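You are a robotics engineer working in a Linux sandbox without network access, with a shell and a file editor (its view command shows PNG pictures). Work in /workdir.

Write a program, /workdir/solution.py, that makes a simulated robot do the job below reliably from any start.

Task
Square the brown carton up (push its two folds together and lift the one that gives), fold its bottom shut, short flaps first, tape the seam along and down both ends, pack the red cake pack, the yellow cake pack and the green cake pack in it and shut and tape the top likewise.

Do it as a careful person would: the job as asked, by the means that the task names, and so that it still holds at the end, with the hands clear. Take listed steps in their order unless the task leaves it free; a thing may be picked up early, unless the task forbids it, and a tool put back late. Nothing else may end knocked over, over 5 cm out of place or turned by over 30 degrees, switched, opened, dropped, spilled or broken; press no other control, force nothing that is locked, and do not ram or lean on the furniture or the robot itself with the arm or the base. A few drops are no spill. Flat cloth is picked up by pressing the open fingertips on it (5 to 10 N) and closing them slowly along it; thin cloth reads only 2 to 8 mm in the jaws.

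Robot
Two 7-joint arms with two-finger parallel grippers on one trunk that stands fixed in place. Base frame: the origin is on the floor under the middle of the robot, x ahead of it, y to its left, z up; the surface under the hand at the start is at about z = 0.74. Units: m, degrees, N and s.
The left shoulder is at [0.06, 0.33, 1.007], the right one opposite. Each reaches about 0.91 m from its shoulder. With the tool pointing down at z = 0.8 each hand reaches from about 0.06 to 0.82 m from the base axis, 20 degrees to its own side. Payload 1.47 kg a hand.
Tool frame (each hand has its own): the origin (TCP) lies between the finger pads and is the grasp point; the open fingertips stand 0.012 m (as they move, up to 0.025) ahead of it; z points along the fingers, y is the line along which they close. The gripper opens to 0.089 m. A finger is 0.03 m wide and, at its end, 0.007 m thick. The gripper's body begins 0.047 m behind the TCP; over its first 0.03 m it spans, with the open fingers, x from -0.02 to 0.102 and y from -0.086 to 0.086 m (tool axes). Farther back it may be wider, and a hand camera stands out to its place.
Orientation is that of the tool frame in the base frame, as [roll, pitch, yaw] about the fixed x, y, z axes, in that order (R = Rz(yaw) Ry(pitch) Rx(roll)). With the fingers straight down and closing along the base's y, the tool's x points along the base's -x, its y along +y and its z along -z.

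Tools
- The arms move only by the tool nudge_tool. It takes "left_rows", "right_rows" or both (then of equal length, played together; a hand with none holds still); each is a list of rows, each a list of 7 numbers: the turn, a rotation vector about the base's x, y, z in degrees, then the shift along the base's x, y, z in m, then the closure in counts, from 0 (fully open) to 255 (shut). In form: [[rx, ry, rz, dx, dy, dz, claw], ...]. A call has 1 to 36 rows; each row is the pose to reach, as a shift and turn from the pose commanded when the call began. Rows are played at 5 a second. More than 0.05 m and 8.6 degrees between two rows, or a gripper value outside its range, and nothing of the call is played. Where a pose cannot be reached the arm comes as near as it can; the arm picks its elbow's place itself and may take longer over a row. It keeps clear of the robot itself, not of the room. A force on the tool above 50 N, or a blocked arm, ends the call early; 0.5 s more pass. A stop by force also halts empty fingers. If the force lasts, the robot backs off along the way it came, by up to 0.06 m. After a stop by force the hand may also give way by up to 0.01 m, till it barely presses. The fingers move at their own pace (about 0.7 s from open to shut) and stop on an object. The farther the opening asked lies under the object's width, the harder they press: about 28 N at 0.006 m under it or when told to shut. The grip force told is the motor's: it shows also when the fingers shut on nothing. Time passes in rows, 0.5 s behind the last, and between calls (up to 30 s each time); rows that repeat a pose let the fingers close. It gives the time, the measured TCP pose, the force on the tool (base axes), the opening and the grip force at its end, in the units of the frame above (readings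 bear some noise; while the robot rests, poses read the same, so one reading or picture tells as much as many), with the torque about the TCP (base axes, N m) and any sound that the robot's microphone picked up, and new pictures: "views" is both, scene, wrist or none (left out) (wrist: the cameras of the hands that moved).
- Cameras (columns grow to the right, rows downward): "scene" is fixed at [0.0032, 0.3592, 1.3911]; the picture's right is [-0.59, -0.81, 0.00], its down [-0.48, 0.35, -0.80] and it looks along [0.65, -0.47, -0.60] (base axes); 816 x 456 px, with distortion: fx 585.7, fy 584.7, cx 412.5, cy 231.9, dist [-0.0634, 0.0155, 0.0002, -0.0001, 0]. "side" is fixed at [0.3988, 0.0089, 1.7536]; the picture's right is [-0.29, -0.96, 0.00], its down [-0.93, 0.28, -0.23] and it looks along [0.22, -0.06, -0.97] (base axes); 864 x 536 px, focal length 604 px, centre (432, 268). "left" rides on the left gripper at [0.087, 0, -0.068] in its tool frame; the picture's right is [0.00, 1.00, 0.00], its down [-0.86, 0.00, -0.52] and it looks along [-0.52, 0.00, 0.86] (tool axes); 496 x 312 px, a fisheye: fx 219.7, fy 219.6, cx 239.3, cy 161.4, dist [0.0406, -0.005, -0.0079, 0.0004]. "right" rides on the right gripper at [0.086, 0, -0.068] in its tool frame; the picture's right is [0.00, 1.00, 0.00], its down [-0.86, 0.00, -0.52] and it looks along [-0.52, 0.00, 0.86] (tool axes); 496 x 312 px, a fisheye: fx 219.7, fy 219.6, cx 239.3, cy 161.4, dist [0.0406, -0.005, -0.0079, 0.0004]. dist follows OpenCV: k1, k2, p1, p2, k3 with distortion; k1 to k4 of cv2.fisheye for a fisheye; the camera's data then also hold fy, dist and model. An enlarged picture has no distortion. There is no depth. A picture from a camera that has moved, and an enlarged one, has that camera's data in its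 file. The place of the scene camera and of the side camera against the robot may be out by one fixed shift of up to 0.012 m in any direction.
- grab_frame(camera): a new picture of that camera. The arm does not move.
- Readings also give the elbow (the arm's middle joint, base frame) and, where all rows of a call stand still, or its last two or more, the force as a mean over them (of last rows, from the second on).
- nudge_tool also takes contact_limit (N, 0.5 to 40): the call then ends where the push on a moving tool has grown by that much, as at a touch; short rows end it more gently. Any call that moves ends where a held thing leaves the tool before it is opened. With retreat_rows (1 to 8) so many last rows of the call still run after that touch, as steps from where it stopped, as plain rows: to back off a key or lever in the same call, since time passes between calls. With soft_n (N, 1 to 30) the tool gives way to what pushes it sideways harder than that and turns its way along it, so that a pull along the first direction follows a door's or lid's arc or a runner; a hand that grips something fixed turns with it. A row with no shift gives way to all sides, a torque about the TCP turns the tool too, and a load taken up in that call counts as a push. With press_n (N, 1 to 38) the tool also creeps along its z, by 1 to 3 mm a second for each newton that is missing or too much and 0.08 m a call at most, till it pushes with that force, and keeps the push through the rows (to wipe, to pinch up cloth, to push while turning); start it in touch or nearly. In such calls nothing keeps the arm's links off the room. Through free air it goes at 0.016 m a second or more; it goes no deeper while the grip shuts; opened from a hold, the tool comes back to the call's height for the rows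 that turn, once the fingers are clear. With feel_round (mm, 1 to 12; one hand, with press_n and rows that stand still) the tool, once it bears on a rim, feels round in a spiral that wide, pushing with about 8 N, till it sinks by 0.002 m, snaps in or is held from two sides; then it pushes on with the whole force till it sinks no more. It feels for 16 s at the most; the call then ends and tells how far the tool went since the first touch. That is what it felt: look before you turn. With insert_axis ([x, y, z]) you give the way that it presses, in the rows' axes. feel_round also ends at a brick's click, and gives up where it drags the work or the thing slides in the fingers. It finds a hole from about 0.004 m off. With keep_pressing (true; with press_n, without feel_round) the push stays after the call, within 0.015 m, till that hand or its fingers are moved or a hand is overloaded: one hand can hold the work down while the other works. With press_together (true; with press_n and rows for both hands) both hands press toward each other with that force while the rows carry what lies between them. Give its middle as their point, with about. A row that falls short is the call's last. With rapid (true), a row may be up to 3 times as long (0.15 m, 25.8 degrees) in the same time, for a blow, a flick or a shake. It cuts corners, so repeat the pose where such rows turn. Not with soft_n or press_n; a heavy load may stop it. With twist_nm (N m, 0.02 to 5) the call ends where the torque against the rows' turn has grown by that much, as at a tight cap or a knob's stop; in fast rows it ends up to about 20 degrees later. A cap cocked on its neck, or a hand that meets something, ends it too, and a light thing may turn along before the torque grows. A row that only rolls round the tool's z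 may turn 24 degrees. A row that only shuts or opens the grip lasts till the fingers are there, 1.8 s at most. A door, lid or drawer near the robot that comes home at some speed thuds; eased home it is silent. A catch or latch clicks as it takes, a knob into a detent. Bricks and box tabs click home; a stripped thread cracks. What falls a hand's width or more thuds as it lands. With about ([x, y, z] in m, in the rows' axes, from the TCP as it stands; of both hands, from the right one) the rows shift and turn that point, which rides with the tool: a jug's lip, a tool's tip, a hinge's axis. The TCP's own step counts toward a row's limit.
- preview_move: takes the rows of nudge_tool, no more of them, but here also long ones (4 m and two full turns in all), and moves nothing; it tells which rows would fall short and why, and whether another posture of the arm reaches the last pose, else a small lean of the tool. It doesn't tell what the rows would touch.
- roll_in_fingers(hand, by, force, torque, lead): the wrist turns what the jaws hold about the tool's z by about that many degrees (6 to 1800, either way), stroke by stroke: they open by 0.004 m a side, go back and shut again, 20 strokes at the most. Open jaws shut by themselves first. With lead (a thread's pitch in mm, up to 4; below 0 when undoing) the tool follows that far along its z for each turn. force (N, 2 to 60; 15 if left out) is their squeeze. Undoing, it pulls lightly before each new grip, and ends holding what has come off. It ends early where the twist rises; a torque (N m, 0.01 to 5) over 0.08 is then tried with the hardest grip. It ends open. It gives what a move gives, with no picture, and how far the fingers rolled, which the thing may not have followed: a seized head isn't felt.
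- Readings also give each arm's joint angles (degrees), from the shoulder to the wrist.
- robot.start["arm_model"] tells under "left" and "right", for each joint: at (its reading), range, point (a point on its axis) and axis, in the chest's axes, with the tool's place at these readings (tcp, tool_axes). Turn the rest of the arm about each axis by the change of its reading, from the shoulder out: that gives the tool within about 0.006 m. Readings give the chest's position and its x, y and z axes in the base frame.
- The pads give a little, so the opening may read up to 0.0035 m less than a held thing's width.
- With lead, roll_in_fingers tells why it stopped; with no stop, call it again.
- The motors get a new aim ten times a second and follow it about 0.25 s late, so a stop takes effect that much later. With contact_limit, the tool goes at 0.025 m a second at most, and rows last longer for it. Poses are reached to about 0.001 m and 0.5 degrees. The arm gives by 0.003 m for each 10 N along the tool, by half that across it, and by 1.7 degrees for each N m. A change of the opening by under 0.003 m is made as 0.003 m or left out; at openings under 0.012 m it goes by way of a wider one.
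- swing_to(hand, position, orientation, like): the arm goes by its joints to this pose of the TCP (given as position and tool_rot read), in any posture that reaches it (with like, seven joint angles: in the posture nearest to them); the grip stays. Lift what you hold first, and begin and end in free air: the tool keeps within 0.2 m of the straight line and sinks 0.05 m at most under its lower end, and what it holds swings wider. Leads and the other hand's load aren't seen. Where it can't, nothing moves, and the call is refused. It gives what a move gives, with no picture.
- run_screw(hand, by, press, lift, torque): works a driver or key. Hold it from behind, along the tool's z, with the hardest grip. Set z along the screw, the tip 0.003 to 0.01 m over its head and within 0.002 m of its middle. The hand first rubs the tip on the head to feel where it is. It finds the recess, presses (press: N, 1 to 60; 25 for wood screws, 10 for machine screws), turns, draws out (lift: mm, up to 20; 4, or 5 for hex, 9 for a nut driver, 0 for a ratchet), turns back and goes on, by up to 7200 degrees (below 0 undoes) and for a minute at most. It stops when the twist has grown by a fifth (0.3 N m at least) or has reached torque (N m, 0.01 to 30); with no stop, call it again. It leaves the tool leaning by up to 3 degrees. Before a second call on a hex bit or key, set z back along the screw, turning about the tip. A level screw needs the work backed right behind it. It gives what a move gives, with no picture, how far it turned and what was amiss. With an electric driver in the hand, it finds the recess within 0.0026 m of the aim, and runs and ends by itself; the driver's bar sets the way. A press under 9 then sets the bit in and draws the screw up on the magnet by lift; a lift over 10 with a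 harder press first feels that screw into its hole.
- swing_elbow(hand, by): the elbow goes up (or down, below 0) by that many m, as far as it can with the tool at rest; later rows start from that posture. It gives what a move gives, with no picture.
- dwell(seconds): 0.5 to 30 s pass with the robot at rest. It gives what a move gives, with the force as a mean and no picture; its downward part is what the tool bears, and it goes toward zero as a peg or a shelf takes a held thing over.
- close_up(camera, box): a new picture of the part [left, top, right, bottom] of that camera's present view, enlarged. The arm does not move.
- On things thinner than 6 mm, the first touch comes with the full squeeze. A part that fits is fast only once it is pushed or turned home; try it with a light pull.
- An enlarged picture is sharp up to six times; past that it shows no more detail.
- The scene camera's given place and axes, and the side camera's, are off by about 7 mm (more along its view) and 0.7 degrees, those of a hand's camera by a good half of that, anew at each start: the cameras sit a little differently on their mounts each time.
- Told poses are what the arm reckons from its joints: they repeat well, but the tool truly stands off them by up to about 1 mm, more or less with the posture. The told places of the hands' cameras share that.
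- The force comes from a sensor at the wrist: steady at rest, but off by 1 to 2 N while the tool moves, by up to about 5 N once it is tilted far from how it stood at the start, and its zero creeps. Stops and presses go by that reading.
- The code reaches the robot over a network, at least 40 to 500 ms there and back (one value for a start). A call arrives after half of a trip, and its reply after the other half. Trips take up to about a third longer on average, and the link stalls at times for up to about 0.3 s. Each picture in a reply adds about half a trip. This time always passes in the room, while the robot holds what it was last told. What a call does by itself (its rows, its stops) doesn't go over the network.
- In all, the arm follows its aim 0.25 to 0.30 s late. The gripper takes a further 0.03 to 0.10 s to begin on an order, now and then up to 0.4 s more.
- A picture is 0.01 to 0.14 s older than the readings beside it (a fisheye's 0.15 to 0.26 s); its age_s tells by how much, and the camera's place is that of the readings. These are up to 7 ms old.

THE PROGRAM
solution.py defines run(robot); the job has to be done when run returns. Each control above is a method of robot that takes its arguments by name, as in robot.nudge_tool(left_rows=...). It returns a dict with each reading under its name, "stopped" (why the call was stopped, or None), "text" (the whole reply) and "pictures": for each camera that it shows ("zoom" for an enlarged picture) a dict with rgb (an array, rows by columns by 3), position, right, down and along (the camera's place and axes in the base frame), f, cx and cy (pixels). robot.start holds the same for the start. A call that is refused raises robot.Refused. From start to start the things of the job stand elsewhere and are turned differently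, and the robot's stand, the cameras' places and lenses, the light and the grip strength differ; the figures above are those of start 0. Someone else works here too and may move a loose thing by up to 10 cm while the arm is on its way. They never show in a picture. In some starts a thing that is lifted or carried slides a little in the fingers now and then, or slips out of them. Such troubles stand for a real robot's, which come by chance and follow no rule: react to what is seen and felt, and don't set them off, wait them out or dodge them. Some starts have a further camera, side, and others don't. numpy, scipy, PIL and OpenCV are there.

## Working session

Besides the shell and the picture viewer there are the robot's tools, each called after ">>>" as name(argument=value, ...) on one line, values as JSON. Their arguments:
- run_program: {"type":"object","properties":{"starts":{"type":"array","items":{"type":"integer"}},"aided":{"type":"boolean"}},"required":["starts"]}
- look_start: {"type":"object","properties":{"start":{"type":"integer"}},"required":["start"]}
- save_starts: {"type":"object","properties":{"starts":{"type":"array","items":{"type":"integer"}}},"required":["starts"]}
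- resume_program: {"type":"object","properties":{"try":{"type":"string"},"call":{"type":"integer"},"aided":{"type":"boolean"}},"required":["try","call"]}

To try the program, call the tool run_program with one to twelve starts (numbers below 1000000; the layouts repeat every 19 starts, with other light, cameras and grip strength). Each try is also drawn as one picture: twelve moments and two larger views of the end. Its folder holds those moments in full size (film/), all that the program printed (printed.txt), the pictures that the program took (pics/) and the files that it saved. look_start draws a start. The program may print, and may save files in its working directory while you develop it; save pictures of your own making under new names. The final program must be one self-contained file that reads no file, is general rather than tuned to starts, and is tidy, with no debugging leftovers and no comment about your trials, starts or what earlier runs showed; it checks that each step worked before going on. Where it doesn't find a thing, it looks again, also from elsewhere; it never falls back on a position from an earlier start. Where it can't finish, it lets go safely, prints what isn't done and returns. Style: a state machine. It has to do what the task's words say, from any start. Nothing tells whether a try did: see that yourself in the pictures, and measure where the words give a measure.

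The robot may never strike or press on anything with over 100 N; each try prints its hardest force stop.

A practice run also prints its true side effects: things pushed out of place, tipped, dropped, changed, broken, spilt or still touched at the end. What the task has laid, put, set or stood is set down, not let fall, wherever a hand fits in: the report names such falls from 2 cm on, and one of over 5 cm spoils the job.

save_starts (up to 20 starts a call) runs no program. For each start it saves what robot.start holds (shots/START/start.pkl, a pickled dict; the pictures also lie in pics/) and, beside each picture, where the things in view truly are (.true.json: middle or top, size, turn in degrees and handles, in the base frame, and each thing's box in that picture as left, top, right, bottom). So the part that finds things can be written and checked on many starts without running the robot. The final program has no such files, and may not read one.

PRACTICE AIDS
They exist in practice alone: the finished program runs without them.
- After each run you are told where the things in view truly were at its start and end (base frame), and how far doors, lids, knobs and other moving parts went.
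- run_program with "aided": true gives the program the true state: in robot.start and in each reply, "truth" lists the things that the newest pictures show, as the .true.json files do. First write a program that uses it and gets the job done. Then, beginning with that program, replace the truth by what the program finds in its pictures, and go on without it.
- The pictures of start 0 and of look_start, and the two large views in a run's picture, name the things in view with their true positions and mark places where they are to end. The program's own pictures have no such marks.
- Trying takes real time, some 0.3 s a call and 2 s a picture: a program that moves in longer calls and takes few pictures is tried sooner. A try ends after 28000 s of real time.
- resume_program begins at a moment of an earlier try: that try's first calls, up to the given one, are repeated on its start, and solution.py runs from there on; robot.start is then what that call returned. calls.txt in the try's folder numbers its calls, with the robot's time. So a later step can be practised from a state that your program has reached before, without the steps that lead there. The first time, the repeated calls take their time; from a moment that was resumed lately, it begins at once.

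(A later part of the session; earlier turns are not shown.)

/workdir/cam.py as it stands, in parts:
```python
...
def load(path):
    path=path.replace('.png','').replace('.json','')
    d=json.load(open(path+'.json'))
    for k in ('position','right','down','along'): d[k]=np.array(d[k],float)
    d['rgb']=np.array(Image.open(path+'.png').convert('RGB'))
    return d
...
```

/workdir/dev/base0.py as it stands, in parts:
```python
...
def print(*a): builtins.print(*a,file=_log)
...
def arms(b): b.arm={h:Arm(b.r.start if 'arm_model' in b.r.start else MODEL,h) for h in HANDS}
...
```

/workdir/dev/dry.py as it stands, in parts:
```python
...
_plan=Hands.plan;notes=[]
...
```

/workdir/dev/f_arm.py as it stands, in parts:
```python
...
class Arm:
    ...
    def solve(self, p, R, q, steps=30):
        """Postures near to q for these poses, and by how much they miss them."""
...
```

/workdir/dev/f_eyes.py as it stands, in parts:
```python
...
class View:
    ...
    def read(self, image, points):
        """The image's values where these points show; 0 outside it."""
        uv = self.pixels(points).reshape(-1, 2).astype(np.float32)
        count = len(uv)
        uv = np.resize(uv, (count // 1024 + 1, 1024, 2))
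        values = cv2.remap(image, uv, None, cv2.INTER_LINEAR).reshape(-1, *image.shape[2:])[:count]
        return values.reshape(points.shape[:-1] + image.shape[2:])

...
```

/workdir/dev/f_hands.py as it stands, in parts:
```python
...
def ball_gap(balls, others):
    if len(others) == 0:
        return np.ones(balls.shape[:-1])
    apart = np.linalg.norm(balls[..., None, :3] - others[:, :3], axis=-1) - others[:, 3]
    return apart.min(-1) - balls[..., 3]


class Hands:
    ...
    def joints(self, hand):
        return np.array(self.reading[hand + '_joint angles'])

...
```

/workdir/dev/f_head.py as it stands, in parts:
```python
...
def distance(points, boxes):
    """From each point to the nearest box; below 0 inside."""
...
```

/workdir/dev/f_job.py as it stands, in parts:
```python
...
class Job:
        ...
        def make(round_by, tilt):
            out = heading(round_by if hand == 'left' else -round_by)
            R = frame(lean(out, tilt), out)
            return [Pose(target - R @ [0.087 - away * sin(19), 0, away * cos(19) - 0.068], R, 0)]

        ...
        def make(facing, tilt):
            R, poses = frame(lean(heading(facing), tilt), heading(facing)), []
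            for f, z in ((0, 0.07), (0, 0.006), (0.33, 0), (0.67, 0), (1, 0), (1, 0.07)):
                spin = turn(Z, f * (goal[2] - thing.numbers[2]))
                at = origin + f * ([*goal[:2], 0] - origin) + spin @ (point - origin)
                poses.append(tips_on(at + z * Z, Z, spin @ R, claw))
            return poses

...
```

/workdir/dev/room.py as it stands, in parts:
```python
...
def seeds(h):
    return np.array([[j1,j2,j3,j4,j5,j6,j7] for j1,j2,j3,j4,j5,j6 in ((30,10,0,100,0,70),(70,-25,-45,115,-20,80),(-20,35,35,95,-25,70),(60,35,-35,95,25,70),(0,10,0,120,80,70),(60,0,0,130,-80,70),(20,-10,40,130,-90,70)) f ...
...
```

```bash
cd /workdir && sed -n 380,700p dev/f_job.py; cat dev/dry.py dev/p0.py dev/p1.py
```

```text
        return 'fold_long'

    def fold_long(self):
        """The right hand holds the short flaps down while the left folds the near flap; then it folds the far one."""
        hands, carton = self.hands, self.carton
        self.look(carton)
        (along, across), room = carton.level_axes(), self.room(carton)
        hinges = (carton.hinge(LEFT)[0] + carton.hinge(RIGHT)[0]) / 2

        def crosswise(z, toward):
            return frame(z, np.cross(along, z) * np.sign(np.cross(along, z) @ toward))

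        def hold(right, far, side, offset):
            R = crosswise(lean(along, right, across, far), side * across)
            p = hinges + offset * across + Z * (0.004 - 0.05 * sin(right)) - R[:, 2] * fingertip(0)
            return [Pose(p - back * R[:, 2], R, 0) for back in (0.11, 0.05, -0.008)]

        swung = [carton.folded(115, a)[8 + NEAR] for a in (30, 60, 90)]
        holder = hands.plan('right', itertools.product((0, 8), (-8, 0, 8, 16), (-1, 1), (0.025, 0.035, 0.045)), hold, room,
                            [carton.folded(115)] * 2 + [[*carton.folded(115), *swung]])
        begin = carton.numbers[4 + NEAR]
        by_edge = not carton.other_end_shut
        angles = np.linspace(begin if by_edge else begin - 15, 90, 11)

        def fold_near(nearer, left, aside):
            R, (hinge, inward) = crosswise(lean(-across, nearer, -along, left), -across), carton.hinge(NEAR)
            poses = [flap_pose(carton, NEAR, a, R, 255, aside=aside) for a in angles]
            if by_edge:
                for k, a in enumerate(angles):
                    edge = hinge + aside * along + (Z * cos(a) + inward * sin(a)) * (FLAP - np.interp(a, [25, 45], [0.004, 0.002]))
                    poses[k] = shifted(poses[k], np.interp(a, [40, 65], [1, 0]) * (edge - R[:, 2] * fingertip(255) - poses[k].p))
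            return [shifted(poses[0], 0.03 * Z), *poses]

        folder = hands.plan('left', itertools.product((30, 40), (0, 10, 20, 30), (0, -0.02)), fold_near, room,
                            [carton.folded(100, max(a, begin) + 3) for a in (begin, *angles)], hands.swept('right', holder)[-1:] * 12)
        far_angles = np.linspace(carton.numbers[4 + FAR] - 15, 90, 9)

        def fold_far(farther, right, facing):
            R = frame(lean(across, farther, along, right), turn(Z, facing) @ across)
            return [flap_pose(carton, FAR, a, R, 225, aside=folder.option[2]) for a in far_angles]

        closer = hands.plan('right', itertools.product((0, 10, 20), (0, 15, 30), (0, -45, -90, -135, 45)), fold_far, room,
                            [carton.folded(90, 90, max(a, far_angles[0] + 15) + 5) for a in far_angles], hands.swept('left', folder)[-1:] * 9)
        hands.travel('left', folder, self.room())
        hands.travel('right', holder, self.room())
        self.confirm(carton, *HANDS)
        zeros = {h: hands.force(h) for h in HANDS}
        hands.move(0.08, right=holder.poses[1:])
        require(hands.push('right', -Z, zeros['right']) > 1.2, 'the short flaps are not felt under the right hand')
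        hands.move(0.05, left=folder.poses[1:])
        hands.move(0.1, right=holder.poses[1::-1])
        hands.press('left', -Z, 9, zeros['left'])
        hands.travel('right', closer, [*room, *carton.folded(90, 90)])
        zeros['right'] = hands.force('right')
        hands.move(0.06, right=closer.poses[1:])
        hands.press('right', -Z, 7, zeros['right'])
        hands.wait(10)
        hands.move(0.1, **{h: [shifted(hands.aim[h], z * Z + c * s * across) for z, c in ((0.04, 0.015), (0.08, 0.05), (0.12, 0.06))]
                           for h, s in zip(HANDS, (-1, 1))})
        self.expect((87, 87, 50, 50), (2, 2, 15, 15))
        return 'take_gun'

    # ------------------------------------------------------------------------------------------ taping

    def take_gun(self):
        """Take the gun by its handle, with the palm behind it."""
        hands, gun, held = self.hands, self.gun, HeldGun()
        self.look(self.carton)
        require(self.carton.numbers[6:].min() > 25, 'a long flap stands up again')
        self.look(gun, ['right'], (60, 90, 120, 150))
        way = hands.plan('right', [()], lambda: [shifted(held.hand_for(*gun.pose(), 60), z * Z) for z in (0.1, 0.04, 0)],
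                         self.room(gun), seeds=80)
        hands.travel('right', way, self.room())
        self.confirm(gun, 'right')
        hands.move(0.08, right=way.poses[1:])
        hands.grip('right', 255)
        require(0.017 < hands.width('right') < 0.027, 'the handle is not between the jaws')
        self.held, hands.load['right'] = held, held.balls()
        hands.move(0.06, right=[shifted(hands.aim['right'], z * Z) for z in (0.02, 0.1)])
        return 'tape'

    def feel_gun(self):
        """See how the gun sits in the jaws."""
        hands, held = self.hands, self.held
        require(0.017 < hands.width('right') < 0.027, 'the gun has left the jaws')
        load, hands.load['right'] = hands.load['right'], ()
        views = self.views('right')
        held.hand, was = hands.pose('right'), held.numbers
        adjust([held], views, [], (16, 10, 5, 3, 3))
        if not held.found():
            held.numbers = was
        hands.load['right'] = held.balls()

    def tape(self):
        """One strip: up the right wall, along the seam and down the left wall, while the left hand holds the flaps."""
        hands, carton, held = self.hands, self.carton, self.held
        (along, across), room = carton.level_axes(), self.room(carton)
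        ahead, shut = -along, carton.folded(90, 90, 90)
        top = carton.middle() + (LONG_HINGE + BOARD / 2) * Z
        radius = Gun.ROLLER_RADIUS
        wall = LENGTH / 2 + BOARD + radius

        def roller(s, z, rake):
            axes = np.column_stack([-ahead * cos(rake) - Z * sin(rake), -ahead * sin(rake) + Z * cos(rake), np.cross(Z, ahead)])
            return held.hand_for(axes, top + s * ahead + z * Z - axes @ Gun.ROLLER)

        def rake_at(s):
            return np.interp(s, [-0.108, 0.095], [84, 46])

        low = -0.042
        route = [(-wall - 0.045, 0.03, 86), (-wall - 0.02, low, 86), (-wall, low, 86), (-wall, 0, 86),
                 *((s, radius, rake_at(s)) for s in (-0.108, -0.04, 0.03, 0.108)),
                 (wall, 0, 46), (wall, low, 46), (wall + 0.03, -0.01, 50), (wall + 0.05, 0.05, 58)]
        self.feel_gun()
        way = hands.plan('right', [()], lambda: [roller(*at) for at in route], room, seeds=120)
        gun_balls = hands.swept('right', way)

        def straddle(s, tilt, side):
            R = frame(lean(ahead, tilt), side * ahead)
            return [tips_on(top + s * ahead + z * Z, Z, R, claw) for z, claw in ((0.1, 0), (0.05, 20), (0.02, 95), (0, 95))]

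        first = hands.plan('left', itertools.product((0.06, 0.075), (25, 35, 45), (-1, 1)), straddle, room,
                           [carton.folded(90, a, a) for a in (50, 50, 75, 90)], [np.vstack(gun_balls[:6])] * 4)

        def pin(s, toward, tilt, facing):
            out = turn(Z, toward) @ ahead
            R = frame(lean(out, tilt), turn(Z, facing) @ out)
            return [tips_on(top + s * ahead + (0.058 + z / 3) * across + z * Z, Z, R, 225) for z in (0.04, 0.004, 0)]

        second = hands.plan('left', itertools.product((-0.03, 0, 0.03, 0.06), (-40, -55, -70, -90), (25, 38, 50), (0, 90, 180, 270)),
                            pin, room, [shut] * 3, [np.vstack(gun_balls[5:])] * 3)
        hands.travel('right', way, self.room())
        hands.travel('left', first, self.room())
        self.confirm(carton, 'left')
        self.feel_gun()
        zero = hands.force('left')
        hands.move(0.06, left=first.poses[1:])
        hands.press('left', -Z, 10, zero)

        def run(speed, *stations):
            hands.move(speed, right=[roller(*at) for at in stations])

        run(0.08, route[0], route[1], (-wall - 0.005, low, 86))
        zero = hands.force('right')
        begin = -wall - 0.005 + hands.press('right', ahead, 4, zero)
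        run(0.03, (begin, -0.002, 86), (begin + 0.001, 0.005, 86), (begin + 0.005, radius - 0.002, 85), (-0.108, radius - 0.001, 84),
            (-0.095, radius - 0.002, rake_at(-0.095)))
        height = radius - 0.002 - hands.press('right', -Z, 6, zero)
        run(0.035, (-0.04, height, rake_at(-0.04)))
        hands.shift('left', 0.05 * Z + 0.02 * ahead, 0.06)
        hands.travel('left', second, [*room, *shut])
        hands.move(0.06, left=second.poses[1:2])
        hands.press('left', -Z, 10, hands.force('left'))
        for s in (0.03, 0.095):
            run(0.035, (s, height, rake_at(s)))
            height -= hands.press('right', -Z, 6, zero)
        run(0.03, (0.106, height + 0.001, 46), (0.114, height, 46), (wall - 0.001, 0.004, 46), (wall, -0.008, 46))
        end = wall - hands.press('right', -ahead, 4, zero)
        run(0.03, (end, low, 46))
        hands.heard = ''
        run(0.05, (end + 0.005, low, 46), route[-2], route[-1])
        for extra in (0.03, 0.06):
            if 'snap' not in hands.heard:
                run(0.05, (wall + 0.05, 0.05 + extra, 58))
        hands.move(0.08, left=second.poses[:1])
        self.expect((90,) * 4, (1, 1, 8, 8))
        return 'return_gun'

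    def return_gun(self):
        """Lay the gun down where it was."""
        hands, held = self.hands, self.held
        self.watch('left', self.carton.middle())
        way = hands.plan('right', [()], lambda: [shifted(held.hand_for(*self.gun.pose()), z * Z) for z in (0.1, 0.06)],
                         self.room(), seeds=80)
        hands.travel('right', way, self.room())
        self.feel_gun()
        hands.move(0.06, right=[shifted(held.hand_for(*self.gun.pose()), 0.01 * Z)])
        require(hands.shift('right', -0.018 * Z, 0.02, touch=3), 'the table is not felt under the gun')
        self.held, hands.load['right'] = None, ()
        hands.grip('right', 60)
        hands.shift('right', 0.1 * Z)
        return 'check_tape'

    def check_tape(self):
        """The flaps have to lie flat, with tape all along the seam and down both end walls."""
        carton = self.carton
        along = carton.level_axes()[0]
        self.watch('left', carton.middle(), [bearing(-along) + d for d in (-15, 0, 15)], tilts=(20, 30))
        self.watch('right', carton.middle(), [-bearing(along) + d for d in (0, 20, 40)], tilts=(20, 30))
        views = self.views(*HANDS)
        self.update(views, self.loose())
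        require(carton.found(), 'the carton is not seen shut')
        top, along = carton.middle() + (LONG_HINGE + BOARD / 2) * Z, carton.level_axes()[0]
        shares = []
        for view, out in zip(views, (-along, along)):
            for points in (top + np.linspace(0, 0.1, 12)[:, None] * out, top + (LENGTH / 2 + BOARD) * out - np.linspace(0.004, 0.028, 8)[:, None] * Z):
                sides = points[:, None] + np.array([-0.011, 0.011])[:, None] * np.cross(Z, out)
                shares.append((view.read(view.kinds['tape'], sides) > 0.3).mean())
        self.shares = shares
        if carton.other_end_shut:
            return 'done'
        return 'turn_over'

    # ------------------------------------------------------------------------------------------ packing

    def spread_flaps(self):
        """Bend both long flaps outward, so that the hand and its camera fit in between them."""
        hands, carton = self.hands, self.carton
        self.look(carton)
        if carton.numbers[6:].max() < -15 or self.count['spreads'] >= 3:
            return 'pack'
        self.count['spreads'] += 1
        along, across = carton.level_axes()
        divide = box(carton.middle(), turn(Z, carton.numbers[2]), [0.6, 0.002, 1.2])
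        ways = {}
        for hand, flap, out, side in zip(HANDS, (NEAR, FAR), (-across, across), (-along, along)):
            begin = carton.numbers[4 + flap]
            angles = np.linspace(begin + 12, -45 - 8 * self.count['spreads'], 7)

            def make(early, late, sideways, facing):
                poses = [flap_pose(carton, flap, a, frame(lean(out, np.interp(a, [-55, 10], [late, early]), side, sideways),
                                                          turn(Z, facing) @ out), 255, face=-1) for a in angles]
                return [shifted(poses[0], 0.06 * Z), *poses, shifted(poses[-1], 0.07 * Z)]

            ways[hand] = hands.plan(hand, itertools.product((0, 8), (0, 15), (0, 15, 30), (0, -45, 45, -90, 90)), make, self.room(carton),
                                    [[*carton.folded(0, min(a, begin), min(a, begin)), divide] for a in (begin, *angles, -30)])
        for hand in HANDS:
            hands.travel(hand, ways[hand], self.room())
        self.confirm(carton, *HANDS)
        hands.move(0.06, **{h: ways[h].poses[1:-1] for h in HANDS})
        hands.wait(2)
        hands.move(0.08, **{h: ways[h].poses[-1:] for h in HANDS})
        self.expect((*carton.numbers[4:6], -24, -24), (4, 4, 12, 12))
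        return 'spread_flaps'

    def pack(self):
        """Put the next pack into the carton, crosswise. The first two are then pushed to its ends."""
        hands, carton, pack = self.hands, self.carton, self.packs[0]
        self.look(carton)
        self.look(pack, ['left'], (60, 90, 120, 150))
        (along, across), room = carton.level_axes(), self.room(carton, pack)
        floor = carton.middle() - (SHORT_HINGE - BOARD / 2) * Z
        toward = (1, -1, 0)[len(PACKS) - len(self.packs)]
        hinges = floor + 0.018 * toward * along
        opened, closed = (int((opening(0) - pack.size[1] - gap) / 0.000346) for gap in (0.014, -0.004))

        def holding(base, lengthwise, pitch, offset, heights, claw):
            R = frame(lean(-lengthwise, pitch), lengthwise)
            return [Pose(base + offset * lengthwise + (pack.size[2] - 0.003 + z) * Z, R, claw) for z in heights]

        place = hands.plan('left', itertools.product((-1, 1), (12, 18, 24), (0, -0.012, 0.012)),
                           lambda side, pitch, offset: holding(hinges, side * across, pitch, offset, (0.2, 0.13, 0.07, 0.012, 0), opened),
                           room, [carton.boxes()] * 5, [hands.balls('right')] * 5)
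        base, lengthwise = pack.pose()[1], pack.pose()[0][:, 0]
        try:
            pick = hands.plan('left', [(-1,), (1,)], lambda side: holding(base, side * lengthwise, *place.option[1:], (0.09, 0.04, 0), 0),
                              self.room(pack), seeds=60)
        except Trouble:
            require(self.count['slides'] < 9, f'the {pack.colour} pack cannot be reached')
            self.slide_pack(pack, lambda body: shortfall(0.58 - self.reach('left', body.mean(1)), 0)
                            + shortfall(distance(body, self.others(pack)).min(1), 0.06))
            return 'pack'
        hands.travel('left', pick, self.room())
        self.confirm(pack, 'left')
        hands.move(0.08, left=[pose._replace(claw=opened - 25) for pose in pick.poses[1:]])
        hands.grip('left', closed)
        require(abs(hands.width('left') - pack.size[1]) < 0.005, f'the {pack.colour} pack is not between the jaws')
        grip = pick.poses[-1]
        hands.load['left'] = [(*grip.R.T @ (pack.middle() + s * lengthwise - grip.p), 0.034) for s in (-0.042, 0, 0.042)]
        self.packs.remove(pack)
        hands.shift('left', 0.09 * Z)
        carrying = place._replace(poses=[pose._replace(claw=closed) for pose in place.poses])
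        hands.travel('left', carrying, self.room())
        hands.move(0.08, left=carrying.poses[1:4])
        require(hands.shift('left', -0.022 * Z, 0.02, touch=2.5), 'the floor of the carton is not felt')
        hands.load['left'] = ()
        hands.grip('left', opened)
        above = shifted(place.poses[-1], 0.04 * Z)
        hands.move(0.06, left=[above])
        if toward:
            behind = shifted(above, -toward * (pack.size[1] / 2 + 0.018) * along)._replace(claw=255)
            hands.move(0.08, left=[shifted(above, -0.018 * toward * along)._replace(claw=255)] * 3 + [behind, shifted(behind, -0.036 * Z)])
            hands.shift('left', toward * (LENGTH / 2 - pack.size[1] / 2 - 0.018 + 0.011 - 0.002) * along, 0.04)
            hands.move(0.08, left=[shifted(hands.aim['left'], -0.012 * toward * along), above._replace(claw=255)])
        hands.move(0.1, left=[pose._replace(claw=hands.aim['left'].claw) for pose in place.poses[2::-1]])
        return 'pack' if self.packs else 'fold_short'


def run(robot):
    Job(robot).run()
import pickle,sys,time,traceback
for f in ('f_head','f_eyes','f_arm','f_hands','f_job'): exec(compile(open(f'/workdir/dev/{f}.py').read(),f,'exec'))
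np.set_printoptions(precision=2,suppress=True,linewidth=170)
V='-v' in sys.argv;UNTIL=([a[2:] for a in sys.argv if a.startswith('-u')]+['done'])[0]
class Fake:
    class Refused(Exception): pass
    def __init__(s,i):
        s.start=pickle.load(open(f'/workdir/shots/{i}/start.pkl','rb'));s.arms={h:Arm(s.start,h) for h in HANDS}
        s.q={h:np.array(s.start[h+'_joint angles']) for h in HANDS};s.t=0;s.err=0
    def reply(s):
        r={'stopped':None}
        for h in HANDS:
            (p,),(R,),_,_=s.arms[h].forward(s.q[h])
            r.update({h+'_position':p,h+'_tool_rot':Rotation.from_matrix(R).as_euler('xyz',degrees=True),h+'_joint angles':s.q[h],h+'_force':[0,0,0],h+'_width':.05})
        return r
    def dwell(s,seconds): s.t+=seconds;return s.reply()
    def swing_to(s,hand,position,like,orientation): s.t+=1.5+np.abs(s.q[hand]-like).max()/90;s.q[hand]=np.array(like);return s.reply()
    def nudge_tool(s,contact_limit=None,**k):
        for n,rows in k.items():
            h=n[:-5];(p,),(R,),_,_=s.arms[h].forward(s.q[h])
            if contact_limit: rows=rows[:max(1,len(rows)*11//20)]
            for r in rows[2::3]+rows[-1:]:
                (s.q[h],),(e,)=s.arms[h].solve(p+r[3:6],Rotation.from_rotvec(r[:3],degrees=True).as_matrix()@R,s.q[h],10);s.err=max(s.err,e)
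        s.t+=len(rows)/5+.6;r=s.reply()
        if contact_limit: r['stopped']='row %d force as was asked'%len(rows)
        return r
def require(c,m): pass
Hands.press=lambda s,h,d,f,z,most=0:0.004
Job.views=lambda s,*h:[]
def update(s,views,things,reach=0):
    for t in things: t.quality,t.seen=1,99
Job.update=update;Job.feel_gun=lambda s:None
_plan=Hands.plan;notes=[]
def plan(s,hand,options,make,*a,**k):
    tag=f'{hand[0]}:{make.__qualname__.replace("Job.","").replace(".<locals>","")}'
    try: w=_plan(s,hand,options,make,*a,**k)
    except Trouble: notes.append(tag+' NONE');raise
    m=s.margins
    if V and 'watch' not in tag: print('    ',tag,w.option,m,w.postures[0].round(0))
    if m.min()<.25: notes.append('%s %s%.1f'%(tag,'cjre'[m.argmin()],m.min()))
    return w
Hands.plan=plan
_swing=Hands.swing
L=pickle.load(open('/workdir/v/layouts.pkl','rb'))
for i in [int(a) for a in sys.argv[1:] if a[0]!='-'] or range(19):
    t0=time.time();r=Fake(i);j=Job(r);W,table=L[i];j.table=table.reshape(-1,2).astype(float);notes.clear()
    for t,v in zip([j.carton,*j.packs,j.gun,j.leaflet],W.values()): t.numbers=v.copy()
    state='make_room';spot=None
    try:
        while state not in (UNTIL,'done'):
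            if V: print('  ',state,'t=%.0f'%r.t,j.carton.numbers[:4])
            if state=='square': flat=j.carton.numbers[:3].copy()
            if state=='fold_short': spot=j.carton.numbers[:3].copy()
            was=state;state=getattr(j,state)()
            if r.err>.002: notes.append(f'{was} err{r.err:.3f}')
            r.err=0
    except Trouble as e: notes.append(f'STOP in {state}')
    print(i,'slides',j.count['slides'],'drags',j.count['drags'],'flat',flat,'spot',spot,'t=%.0f cpu=%.0f'%(r.t,time.time()-t0),'; '.join(notes),flush=True)
import pickle,sys,time,json,glob
for f in ('f_head','f_eyes','f_arm'): exec(open(f'/workdir/dev/{f}.py').read())
sys.path.insert(0,'/workdir/dev');from lay import things
np.set_printoptions(precision=3,suppress=True,linewidth=170)
def draw(view,things,others=(),scale=1):
    im=cv2.resize(view.picture['rgb'],None,fx=scale,fy=scale,interpolation=cv2.INTER_CUBIC);im=(im*(0.55+0.45*cv2.resize(view.free,None,fx=scale,fy=scale))[...,None]).astype(np.uint8)
    for t in things:
        B=t.boxes();P=t.mark_points(B,np.arange(len(t.marks)))[0]
        w,_,_=t.sight(view,others,3)
        for k,u in enumerate(view.pixels(P)):
            c=tuple(int(x) for x in np.clip((u+.5)*scale-.5,-9,9999).round())
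            cv2.circle(im,c,1 if k in w else 0,(255,255,0) if k in w else (255,0,255),-1)
    return im
def save(ims,cols,f='/workdir/v/a.png'):
    ims=list(ims)+[0*ims[0]]*(-len(ims)%cols)
    cv2.imwrite(f,np.vstack([np.hstack(ims[i:i+cols]) for i in range(0,len(ims),cols)])[...,::-1])
exec(open('/workdir/dev/p0.py').read())
ims=[];out={}
for i in map(int,sys.argv[1:]) if sys.argv[1:] else range(19):
    t0=time.time()
    S=pickle.load(open(f'/workdir/shots/{i}/start.pkl','rb'));T=things(i)
    A={h:Arm(S,h) for h in HANDS};balls=np.vstack([A[h].balls(S[h+'_joint angles'],0)[0] for h in HANDS])
    cams={h:Camera() for h in HANDS};V=[View(S['pictures'][h],cams[h],balls) for h in HANDS]
    table=Plan(V).table()
    W={'brown carton':Carton(False,False,0,0,-90,2,give=(0,0)),**{c+' cake pack':Pack(c,0,0,-90) for c in PACKS},'blue tape gun':Gun(0,0,0),'leaflet':Leaflet(0,0,-90)}
    O=[]
    for n,t in W.items(): locate(t,V,O,table);O+=list(t.boxes())
    adjust(list(W.values())[:5],V,W['leaflet'].boxes(),(6,4,3,3),list(cams.values()))
    line=f'{i:2d} x{table[...,0].min():.2f}'
    for n,t in W.items():
        line+=f' | {n[0]} q{t.quality:.2f}/{t.seen}'
        if n in T and n!='leaflet': line+=' %.0f,%.0f,%.0f'%(*(1000*(t.numbers[:2]-T[n]['centre'][:2])),wrap(t.numbers[2]-T[n]['yaw'],t.period))
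        else: line+=' (%.2f,%.2f,%.0f)'%tuple(t.numbers[:3])
    print(line,'%.0fs'%(time.time()-t0));out[i]=({n:t.numbers for n,t in W.items()},table)
    ims+=[draw(v,W.values()) for v in V]
save(ims[:8],2)
if not sys.argv[1:]: pickle.dump(out,open('/workdir/v/layouts.pkl','wb'))
```

```bash
cd /workdir && cat dev/fold.py dev/lay.py && sed -n '/def true_carton/,/^def /p' dev/room.py && sed -n 1,40p dev/base0.py && cat runs/024_start0/calls.txt | head -20
```

```text
def on_plane(pt,m,T,c):
    """TCP that puts the fingertips' end, centred over pt, against the plane through pt with normal m"""
    w=width_of(c)/2+.007
    return pt+m*(.015*abs(m@T[:,0])+w*abs(m@T[:,1]))-T[:,2]*tip_of(c)
def flap_pose(H,n,a,r,T,c,off=0):
    t=np.radians(a);u=Z*np.cos(t)+n*np.sin(t);m=-n*np.cos(t)+Z*np.sin(t)
    return on_plane(H+r*u+m*(.0015+off),m,T,c),T,c
def upright(C,R):
    ex=R[:,0]*(1 if R[1,0]<0 else -1);ex[2]=0;ex=unit(ex);ec=np.cross(Z,ex)
    return ex,ec,np.column_stack([ex,Z,-ec])
def tilt_to(d1,a1,d2,a2): return unit(-Z-d1*np.tan(np.radians(a1))-d2*np.tan(np.radians(a2)))
def hand_boxes(b,h,q,c):
    P,r=balls(b.arm[h],q,c);return [box(p,np.eye(3),[0,0,0],x) for p,x in zip(P[0],r)]
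def edge_pose(H,n,a,T,c):
    t=np.radians(a);u=Z*np.cos(t)+n*np.sin(t)
    face=flap_pose(H,n,a,.062,T,c)[0]
    edge=H+u*(.081-np.interp(a,[0,25,45],[.004,.004,.002]))-T[:,2]*tip_of(c)
    f=np.interp(a,[40,65],[0,1])
    return edge*(1-f)+face*f,T,c
def long_flaps(b,C,R):
    ex,ec,U=upright(C,R);top=C+Z*.0457;B=room(b)
    def hold(lx,lc,cam,dc):
        T=frame(tilt_to(ex,lx,ec,lc),cam*ec);T=frame(T[:,2],cam*np.cross(T[:,2],ex)*np.sign(np.cross(T[:,2],ex)@ec))
        p=top+ec*dc-T[:,2]*tip_of(0)-Z*(.05*np.sin(np.radians(lx)))
        return [(p-T[:,2]*d,T,0) for d in (.1,.05,-.008)]
    open_=carton_boxes(C,U,(0,0),(115,0))[1:];sweep=[carton_boxes(C,U,(0,0),(115,a))[8] for a in (30,60,90)]
    H,Q,_=choose(b,'right',[(lx,lc,cam,dc) for lx in (0,8) for lc in (0,8,16) for cam in (-1,1) for dc in (.025,.035,.045)],hold,B,touch=[open_,open_,open_+sweep])
    qh=Q[-1]
    angles=[0,0,10,20,30,40,50,60,70,80,90]
    def fold(lc,lx,dx):
        T=frame(tilt_to(-ec,lc,-ex,lx),-ec);T=frame(T[:,2],-np.cross(T[:,2],ex)*np.sign(np.cross(T[:,2],ex)@ec))
        P=[edge_pose(top-ec*.0815+ex*dx,ec,a,T,255) for a in angles];P[0]=(P[0][0]+Z*.025,T,255);return P
    F,Qf,_=choose(b,'left',[(lc,lx,dx) for lc in (20,30,40) for lx in (0,10,20) for dx in (0,-.03,-.06)],fold,B+hand_boxes(b,'right',qh,0),touch=[open_[:7]+carton_boxes(C,U,(0,0),(100,a))[8:] for a in angles])
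    now=carton_boxes(C,U,(0,0),(60,0))
    travel(b,'left',Qf[0],255,B+now);travel(b,'right',Q[0],0,B+now)
    b.path(right=H[1:],v=.08);b.show('hold');true_carton(b)
    b.path(left=F[1:2],v=.04);b.show('edge');true_carton(b,('scene',))
    for i in (2,4,6,8):
        b.path(left=F[i:i+2],v=.06);b.show(angles[i+1]);true_carton(b,('scene',))
    p,T,_=F[-1];b.path(left=[F[-1],(p-Z*.005,)],v=.04);b.show('pin');true_carton(b,('scene',))
    b.path(right=H[1::-1]);b.show('out');C,R=true_carton(b);ex,ec,U=upright(C,R);top=C+Z*.0457
    angles=[-15,0,15,30,45,60,75,90]
    def push(lc,lx,cam,dx):
        T=frame(tilt_to(ec,lc,ex,lx),rot(Z,cam)@ec)
        return [flap_pose(top+ec*.0815+ex*dx,-ec,a,.064,T,225) for a in angles]
    G,Qg,_=choose(b,'right',[(lc,lx,cam,dx) for lc in (5,15,25) for lx in (0,15,30) for cam in (0,-45,-90,-135,180) for dx in (.02,.05)],push,B+hand_boxes(b,'left',joints(b,'left'),255),touch=[carton_boxes(C,U,(0,0),(90,max(a,0)+8)) for a in angles])
    travel(b,'right',Qg[0],225,B+carton_boxes(C,U,(0,0),(90,0)))
    for i in (1,3,5):
        b.path(right=G[i:i+2],v=.06);b.show(angles[i+1]);true_carton(b,('scene',))
    b.path(right=[G[-1],(G[-1][0]-Z*.004,)],v=.04);b.show('shut');true_carton(b)
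    b.call('dwell',seconds=20);b.show()
    b.path(left=[(p+Z*.07-ec*.05,),(p+Z*.12-ec*.08-ex*.1,)],right=[(G[-1][0]+Z*.07+ec*.03,),(G[-1][0]+Z*.12+ex*.12,)],v=.1);true_carton(b)
def scene0(b):
    b.truth.setdefault('blue tape gun',dict(centre=[.66,-.52,.769],yaw=0,size=[.307,.125,.058]))
    b.truth.setdefault('leaflet',dict(centre=[.95,-.13,.87],yaw=-90,size=[.42,.193,.265]))
import json,glob,numpy as np,cv2
def things(i):
    T={}
    for f in glob.glob(f'/workdir/shots/{i}/pics/*.true.json'):
        for t in json.load(open(f))['things']: T[t['name']]=t
    return T
if __name__=='__main__':
    s=260;W=int(1.3*s);H=int(1.0*s)
    M=np.full((4*H,5*W,3),255,np.uint8)
    for i in range(19):
        T=things(i);im=M[(i//5)*H:(i//5+1)*H,(i%5)*W:(i%5+1)*W]
        px=lambda p:(int((0.5-p[1])*s),int((1.1-p[0])*s))
        def rect(c,yaw,x0,x1,y0,y1,col):
            a=np.radians(yaw);ex=np.array([np.cos(a),np.sin(a)]);ey=np.array([-ex[1],ex[0]])
            cv2.polylines(im,[np.array([px(np.array(c[:2])+x*ex+y*ey) for x,y in((x0,y0),(x1,y0),(x1,y1),(x0,y1))])],True,col,1,cv2.LINE_AA)
        for x in (.2,.4,.6,.8,1.): cv2.line(im,px((x,.5)),px((x,-.8)),(230,230,230))
        for y in (.4,.2,0,-.2,-.4,-.6): cv2.line(im,px((.1,y)),px((1.1,y)),(230,230,230) if y else (180,180,180))
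        for n,t in T.items():
            if n=='brown carton': rect(t['centre'],t['yaw'],-.105,.265,-.127,.127,(0,80,150));rect(t['centre'],t['yaw'],-.105,.105,-.127,.127,(0,80,150))
            elif 'carton' in n and 'leaf' not in n: continue
            elif 'size' in t: rect(t['centre'],t['yaw'],-t['size'][0]/2,t['size'][0]/2,-t['size'][1]/2,t['size'][1]/2,(200,0,0) if 'gun' in n else (0,150,0) if 'pack' in n else (0,0,0))
        cv2.putText(im,str(i),(3,15),0,.5,(0,0,0));cv2.rectangle(im,(0,0),(W-1,H-1),(0,0,0))
    cv2.imwrite('/workdir/v/a.png',M)
    print({n for i in range(19) for n in things(i) if 'flap' not in n and 'wall' not in n})
def true_carton(b,cams=('side','scene')):
    T={}
    for c in cams:
        b.grab(c);T.update({n:b.truth[n] for n in b.fresh})
    ang=lambda n:np.radians(b.truth[n]['now'])
    th=[np.radians(T[n]['now']) for n in ('left wall','right wall') if n in T]+[np.pi-ang(n) for n in ('back wall',) if n in T];th=th[0]
    d=.08*np.array([np.cos(th),0,np.sin(th)]);M={'brown carton':-d-.0015*Z,'back wall':d+.0015*Z,'left wall':-.1065*X,'right wall':.1065*X}
    for w,c,n,hy in (('front',M['brown carton'],Z,.0457),('back',M['back wall'],-Z,.0457),('left',M['left wall'],np.cross(Y,d/.08),.0417),('right',M['right wall'],-np.cross(Y,d/.08),.0417)):
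        for e,s in (('bottom',-1),('top',1)):
            k=f'{w} {e} flap'
            if k in T: M[k]=c+s*hy*Y+.0407*(s*Y*np.cos(ang(k))+n*np.sin(ang(k)))
    ks=[k for k in M if k in T];A=np.array([M[k] for k in ks]);Bq=np.array([T[k]['centre'] for k in ks])
    r,res=Rot.align_vectors(Bq-Bq.mean(0),A-A.mean(0));R=r.as_matrix();C=Bq.mean(0)-R@A.mean(0)
    up=R[:,np.abs(R[2]).argmax()]
    print('    true C',C.round(4),'yaw %.1f'%np.degrees(np.arctan2(R[1,0],R[0,0])),'top',R[:,1].round(2),'tilt %.1f'%np.degrees(np.arccos(min(1,abs(up[2])))),'th %.1f'%np.degrees(th),' '.join(''.join(x[0] for x in n.split())+'='+str(T[n]['now']) for n in sorted(T) if 'flap' in n and abs(T[n]['now'])>.5))
    return C,R
def rest_height(R): return np.abs(R[2])@[.108,.1267,.083]
import numpy as np, json, cv2
from scipy.spatial.transform import Rotation as Rot
X,Y,Z=np.eye(3)
HANDS=('left','right')
def unit(v):
    v=np.asarray(v,float);return v/np.linalg.norm(v)
def frame(z,xhint):
    z=unit(z);x=np.array(xhint,float);x=unit(x-z*(x@z))
    return np.column_stack([x,np.cross(z,x),z])
def rot(axis,deg): return Rot.from_rotvec(unit(axis)*np.radians(deg)).as_matrix()
def heading(deg): return np.array([np.cos(np.radians(deg)),np.sin(np.radians(deg)),0.])
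def project(pic,P):
    P=np.asarray(P,float); d=P-pic['position']
    x,y,z=d@pic['right'],d@pic['down'],d@pic['along']
    k=pic.get('dist')
    if pic.get('model')=='fisheye':
        r=np.hypot(x,y)+1e-12;t=np.arctan2(r,z);t2=t*t
        s=t*(1+t2*(k[0]+t2*(k[1]+t2*(k[2]+t2*k[3]))))/r;u,v=x*s,y*s
    else:
        z=np.where(z>1e-3,z,np.nan);u,v=x/z,y/z
        if k is not None:
            r2=u*u+v*v;s=1+r2*(k[0]+r2*(k[1]+r2*k[4]))
            u,v=u*s+2*k[2]*u*v+k[3]*(r2+2*u*u),v*s+k[2]*(r2+2*v*v)+2*k[3]*u*v
    return np.stack([u*pic['f']+pic['cx'],v*pic.get('fy',pic['f'])+pic['cy']],-1)
_log=open('log.txt','w',buffering=1)
import builtins
def print(*a): builtins.print(*a,file=_log)
class Bot:
    def __init__(s,robot):
        s.r=robot;s.last=robot.start;s.cmd={};s.claw={};s.truth={};s.n=0;s.cams=dict(robot.start.get('pictures') or {})
        s.take(robot.start)
        for h in HANDS:
            s.cmd[h]=s.pose(h);s.claw[h]=int(np.clip(round((0.0888-s.last[h+'_width'])/0.0888*255),0,255))
    def take(s,r):
        if 'left_position' in r: s.last=r
        for t in r.get('truth') or []: s.truth[t['name'].replace('brown carton ','')]=t
        s.fresh=[t['name'].replace('brown carton ','') for t in r.get('truth') or []]
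        for c,p in (r.get('pictures') or {}).items(): s.cams[c]=p
        return r
    def call(s,name,**k):
1 1.9 s swing_to
2 7.1 s swing_to
3 8.7 s nudge_tool
4 10.6 s nudge_tool
5 12.6 s nudge_tool
6 15.5 s nudge_tool
7 15.6 s grab_frame
8 19.5 s nudge_tool
9 19.6 s grab_frame
10 45.3 s dwell
11 48.5 s nudge_tool
12 48.6 s grab_frame
13 52.1 s nudge_tool
14 52.2 s grab_frame
15 53.7 s nudge_tool
16 54.8 s nudge_tool
17 56.2 s nudge_tool
18 57.6 s nudge_tool
19 57.7 s preview_move
20 59.7 s nudge_tool
```

View /workdir/start0/pics/000_scene.png

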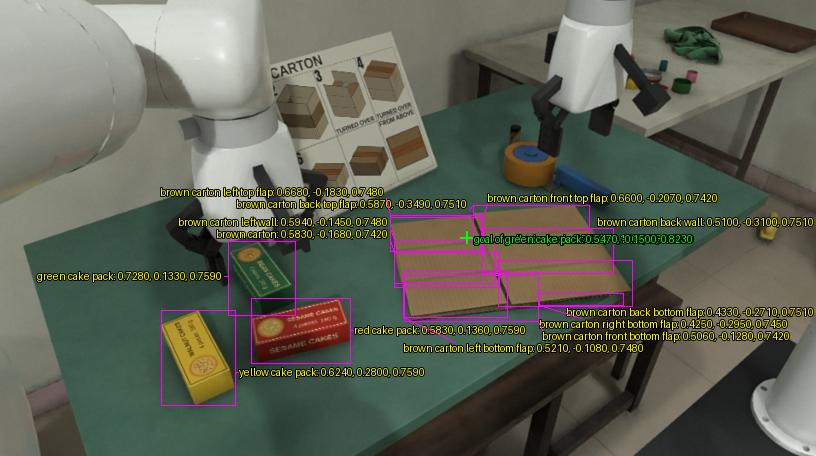

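```bash
cd /workdir && cat > dev/explain.py <<'EOF'
BALLS=['tipA','tipA','tipB','tipB','fing','fing','knuck','knuck','link','link','b68','b68','b98','b98','b130','b130','c68','c170','c210','c250','dark','cam','stalk']
def explain(s,hand,options,make,avoid,near=None,beside=None,seeds=24,top=3,out=print):
    arm,options=s.arms[hand],list(options);ways=[make(*o) for o in options]
    starts=np.array([s.joints(hand),*arm.seeds[:seeds]])
    owner,q=np.repeat(np.arange(len(ways)),len(starts)),np.tile(starts,(len(ways),1))
    names=BALLS+['load']*len(s.load[hand])+['w1','fore1','fore2','fore3','wrist','upper','elbow']
    worst=np.full(len(q),9.);why=np.array(['']*len(q),object);q0=None
    def note(m,txt):
        for i in np.flatnonzero(m<worst): worst[i]=m[i];why[i]=txt(i)
    for k,poses in enumerate(zip(*ways)):
        q,error=arm.solve(np.array([x.p for x in poses])[owner],np.array([x.R for x in poses])[owner],q,8 if k else 25)
        if q0 is None: q0=q.copy()
        balls=arm.balls(q,poses[0].claw,s.load[hand])
        for j,b in enumerate(avoid):
            g=distance(balls[...,:3],[b])-balls[...,3];g[:,:FINGERS]+=.02
            note(g.min(1)/.03,lambda i:f'k{k} {names[g[i].argmin()]}-avoid{j}@{b[:,3].round(2)}')
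        if near:
            for j,b in enumerate(near[k]):
                g=distance(balls[...,:3],[b])-balls[...,3]+.012;g[:,:FINGERS]=1
                note(g.min(1)/.03,lambda i:f'k{k} {names[g[i].argmin()]}-near{j}')
        if beside:
            g=ball_gap(balls,beside[k]);note(g.min(1)/.03,lambda i:f'k{k} {names[g[i].argmin()]}-beside{(np.linalg.norm(beside[k][:,:3]-balls[i,g[i].argmin(),:3],axis=1)-beside[k][:,3]).argmin()}')
        wrist,elbow=balls[:,-3,:3],balls[:,-1,:3]
        J=np.array([*(q-arm.low).T,*(arm.high-q).T,np.abs(q[:,5])+5]);note((J.min(0)-3)/20,lambda i:f'k{k} joint{J[:,i].argmin()}')
        E=np.array([0.649-np.linalg.norm(wrist-arm.shoulder,axis=1),elbow[:,0]+.04,elbow[:,2]-1.04]);note(E.min(0)/.04,lambda i:f'k{k} '+('reach','elbow x','elbow z')[E[:,i].argmin()])
        note(1.5-error/.001,lambda i:f'k{k} ik')
    seen=set()
    for i in np.argsort(-worst):
        if owner[i] not in seen:
            seen.add(owner[i]);out('       ?',options[owner[i]],'%.2f'%worst[i],why[i],q0[i].round(0))
            if len(seen)>=top: break
EOF
python3 - <<'EOF'
import re
s=open('/workdir/dev/dry.py').read()
s=s.replace("np.set_printoptions","exec(open('/workdir/dev/explain.py').read())\nnp.set_printoptions",1)
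s=s.replace("""    try: w=_plan(s,hand,options,make,*a,**k)
    except Trouble: notes.append(tag+' NONE');raise""","""    options=list(options)
    try: w=_plan(s,hand,options,make,*a,**k)
    except Trouble:
        notes.append(tag+' NONE')
        if X_: print('    ',tag);explain(s,hand,options,make,*a,**k)
        raise""")
s=s.replace("    if m.min()<.25: notes.append('%s %s%.1f'%(tag,'cjre'[m.argmin()],m.min()))","""    if m.min()<.25:
        notes.append('%s %s%.1f'%(tag,'cjre'[m.argmin()],m.min()))
        if X_: print('    ',tag);explain(s,hand,options,make,*a,**k,top=1)""")
s=s.replace("V='-v' in sys.argv;","V='-v' in sys.argv;X_='-x' in sys.argv;")
open('/workdir/dev/dry.py','w').write(s)
EOF
(python3 dev/dry.py 0 1 3 4 -x > v/d1.txt &  python3 dev/dry.py 5 6 13 14 -x > v/d2.txt; wait; cat v/d1.txt v/d2.txt)
```

```text
     r:spread_flaps.make
       ? (8, 0, 0, -90) -0.64 k7 fore1-near12 [ 75.  55. -88.  84.  51.  99.  62.]
       ? (8, 0, 0, 90) -0.68 k7 fore1-near12 [-28.  42.  74.  85. -37.  90. -63.]
       ? (8, 0, 0, 0) -0.75 k0 wrist-near12 [-32.  53.  87.  86. -48.  97.  34.]
0 slides 0 drags 1 flat [  0.5   -0.14 -85.  ] spot [  0.5   -0.14 -70.  ] t=336 cpu=19 r:spread_flaps.make NONE; STOP in spread_flaps
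     l:fold_long.fold_near
       ? (40, 30, -0.02) -0.35 k0 b130-beside24 [141.   9. -82. 118. -42.  35. -77.]
       ? (30, 30, -0.02) -0.66 k0 b130-beside24 [-60.  -0. 118. 118. -39.  34. -81.]
       ? (40, 30, 0) -0.71 k0 b130-beside24 [-92.  -6. 154. 113. -50.  40. -73.]
1 slides 0 drags 0 flat [   0.53   -0.09 -103.54] spot [  0.5   -0.14 -70.  ] t=123 cpu=5 l:fold_long.fold_near NONE; STOP in fold_long
     l:fold_long.fold_near
       ? (40, 30, -0.02) -0.36 k0 b130-beside24 [ 98.   7. -29. 110. -48.  53. -63.]
       ? (30, 30, -0.02) -0.74 k0 b130-beside24 [-10.  29.  91. 110. -71.  68. -52.]
       ? (40, 30, 0) -0.86 k0 c210-beside25 [-61. -16. 124. 106. -37.  47. -70.]
3 slides 0 drags 0 flat [   0.48   -0.18 -103.55] spot [  0.47  -0.14 -60.  ] t=125 cpu=5 l:fold_long.fold_near NONE; STOP in fold_long
     l:square.<lambda>
       ? () 0.14 k5 cam-avoid1@[0.48 0.11 0.76] [-115.  -30.  144.  103.   29.   51.  110.]
     l:fold_long.fold_near
       ? (40, 30, -0.02) -0.39 k0 b130-beside24 [ 133.   48.  -90.  114.   35.   30. -134.]
       ? (30, 30, -0.02) -0.65 k0 b130-beside24 [ 130.   48.  -93.  111.   52.   39. -146.]
       ? (40, 30, 0) -0.78 k0 b130-beside24 [-100.  -11.  156.  108.  -46.   36.  -79.]
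4 slides 0 drags 1 flat [  0.55  -0.14 -85.  ] spot [  0.55  -0.14 -70.  ] t=142 cpu=7 l:square.<lambda> c0.1; l:fold_long.fold_near NONE; STOP in fold_long
     l:square.<lambda>
       ? () -0.00 k5 cam-avoid2@[0.49 0.2  0.76] [  8.  40.  42.  89. 155. -56. -30.]
     l:fold_long.fold_near
       ? (40, 30, -0.02) -0.29 k0 b130-beside24 [140.  18. -76. 112. -32.  45. -72.]
       ? (30, 30, -0.02) -0.64 k0 b130-beside24 [-36. -11.  98. 115. -28.  40. -74.]
       ? (40, 30, 0) -0.69 k0 c210-beside25 [125.  18. -62. 107. -34.  47. -71.]
5 slides 0 drags 1 flat [  0.46  -0.09 -85.  ] spot [  0.46  -0.14 -60.  ] t=146 cpu=7 l:square.<lambda> c-0.0; l:fold_long.fold_near NONE; STOP in fold_long
     l:square.<lambda>
       ? () -0.05 k5 cam-avoid1@[0.5  0.09 0.76] [ 38.  26. -11. 103.  15.  49. 109.]
     r:square.<lambda>
       ? () 0.23 k1 link-avoid5@[ 0.67 -0.49  0.77] [ 138.  -60. -117.   74.  140.  -73.  106.]
     l:fold_long.fold_near
       ? (40, 30, -0.02) -0.45 k0 b130-beside24 [ -8.  22.  75. 109. -73.  53. -67.]
       ? (30, 30, -0.02) -0.71 k0 b130-beside24 [  94.   62.  -98.   71. -109.  -67.   30.]
       ? (40, 30, 0) -0.83 k0 b130-beside24 [-66. -21. 115. 109. -22.  28. -95.]
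6 slides 0 drags 1 flat [  0.56  -0.09 -90.  ] spot [  0.56  -0.14 -70.  ] t=146 cpu=7 l:square.<lambda> c-0.0; r:square.<lambda> c0.2; l:fold_long.fold_near NONE; STOP in fold_long
     l:square.<lambda>
       ? () -0.10 k5 cam-avoid1@[0.5  0.08 0.76] [  7.  31.  33. 101. -14.  48. 139.]
     r:roll.make
       ? (55, 75, -1) -8.13 k15 ik [-128.  -69.  109.  147.  149.  120.  -34.]
       ? (45, 75, -1) -21.04 k15 ik [-137.  -72.  110.  139.  141.  129.  -36.]
       ? (45, 75, 1) -21.98 k15 ik [-113.  115.   66.  136.  -63.   27. -142.]
13 slides 1 drags 1 flat [  0.55  -0.15 -85.  ] spot None t=94 cpu=6 l:square.<lambda> c-0.1; r:roll.make NONE; STOP in turn_over
     r:roll.make
       ? (55, 75, -1) 0.02 k15 reach [ 127.  -35. -134.  135.  121.   47.  -79.]
     l:fold_long.fold_near
       ? (40, 30, -0.02) -0.65 k0 b130-beside24 [-10.  36.  81. 103. -85.  63. -69.]
       ? (30, 30, -0.02) -0.92 k0 b130-beside24 [-113.  -11.  161.  107.  -26.   28.  -99.]
       ? (40, 30, 0) -1.03 k0 b130-beside24 [ 81.  17. -32. 103. -37.  31. -88.]
14 slides 0 drags 1 flat [  0.59  -0.06 -85.  ] spot [  0.6   -0.14 -70.  ] t=141 cpu=8 r:roll.make r0.0; l:fold_long.fold_near NONE; STOP in fold_long
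```

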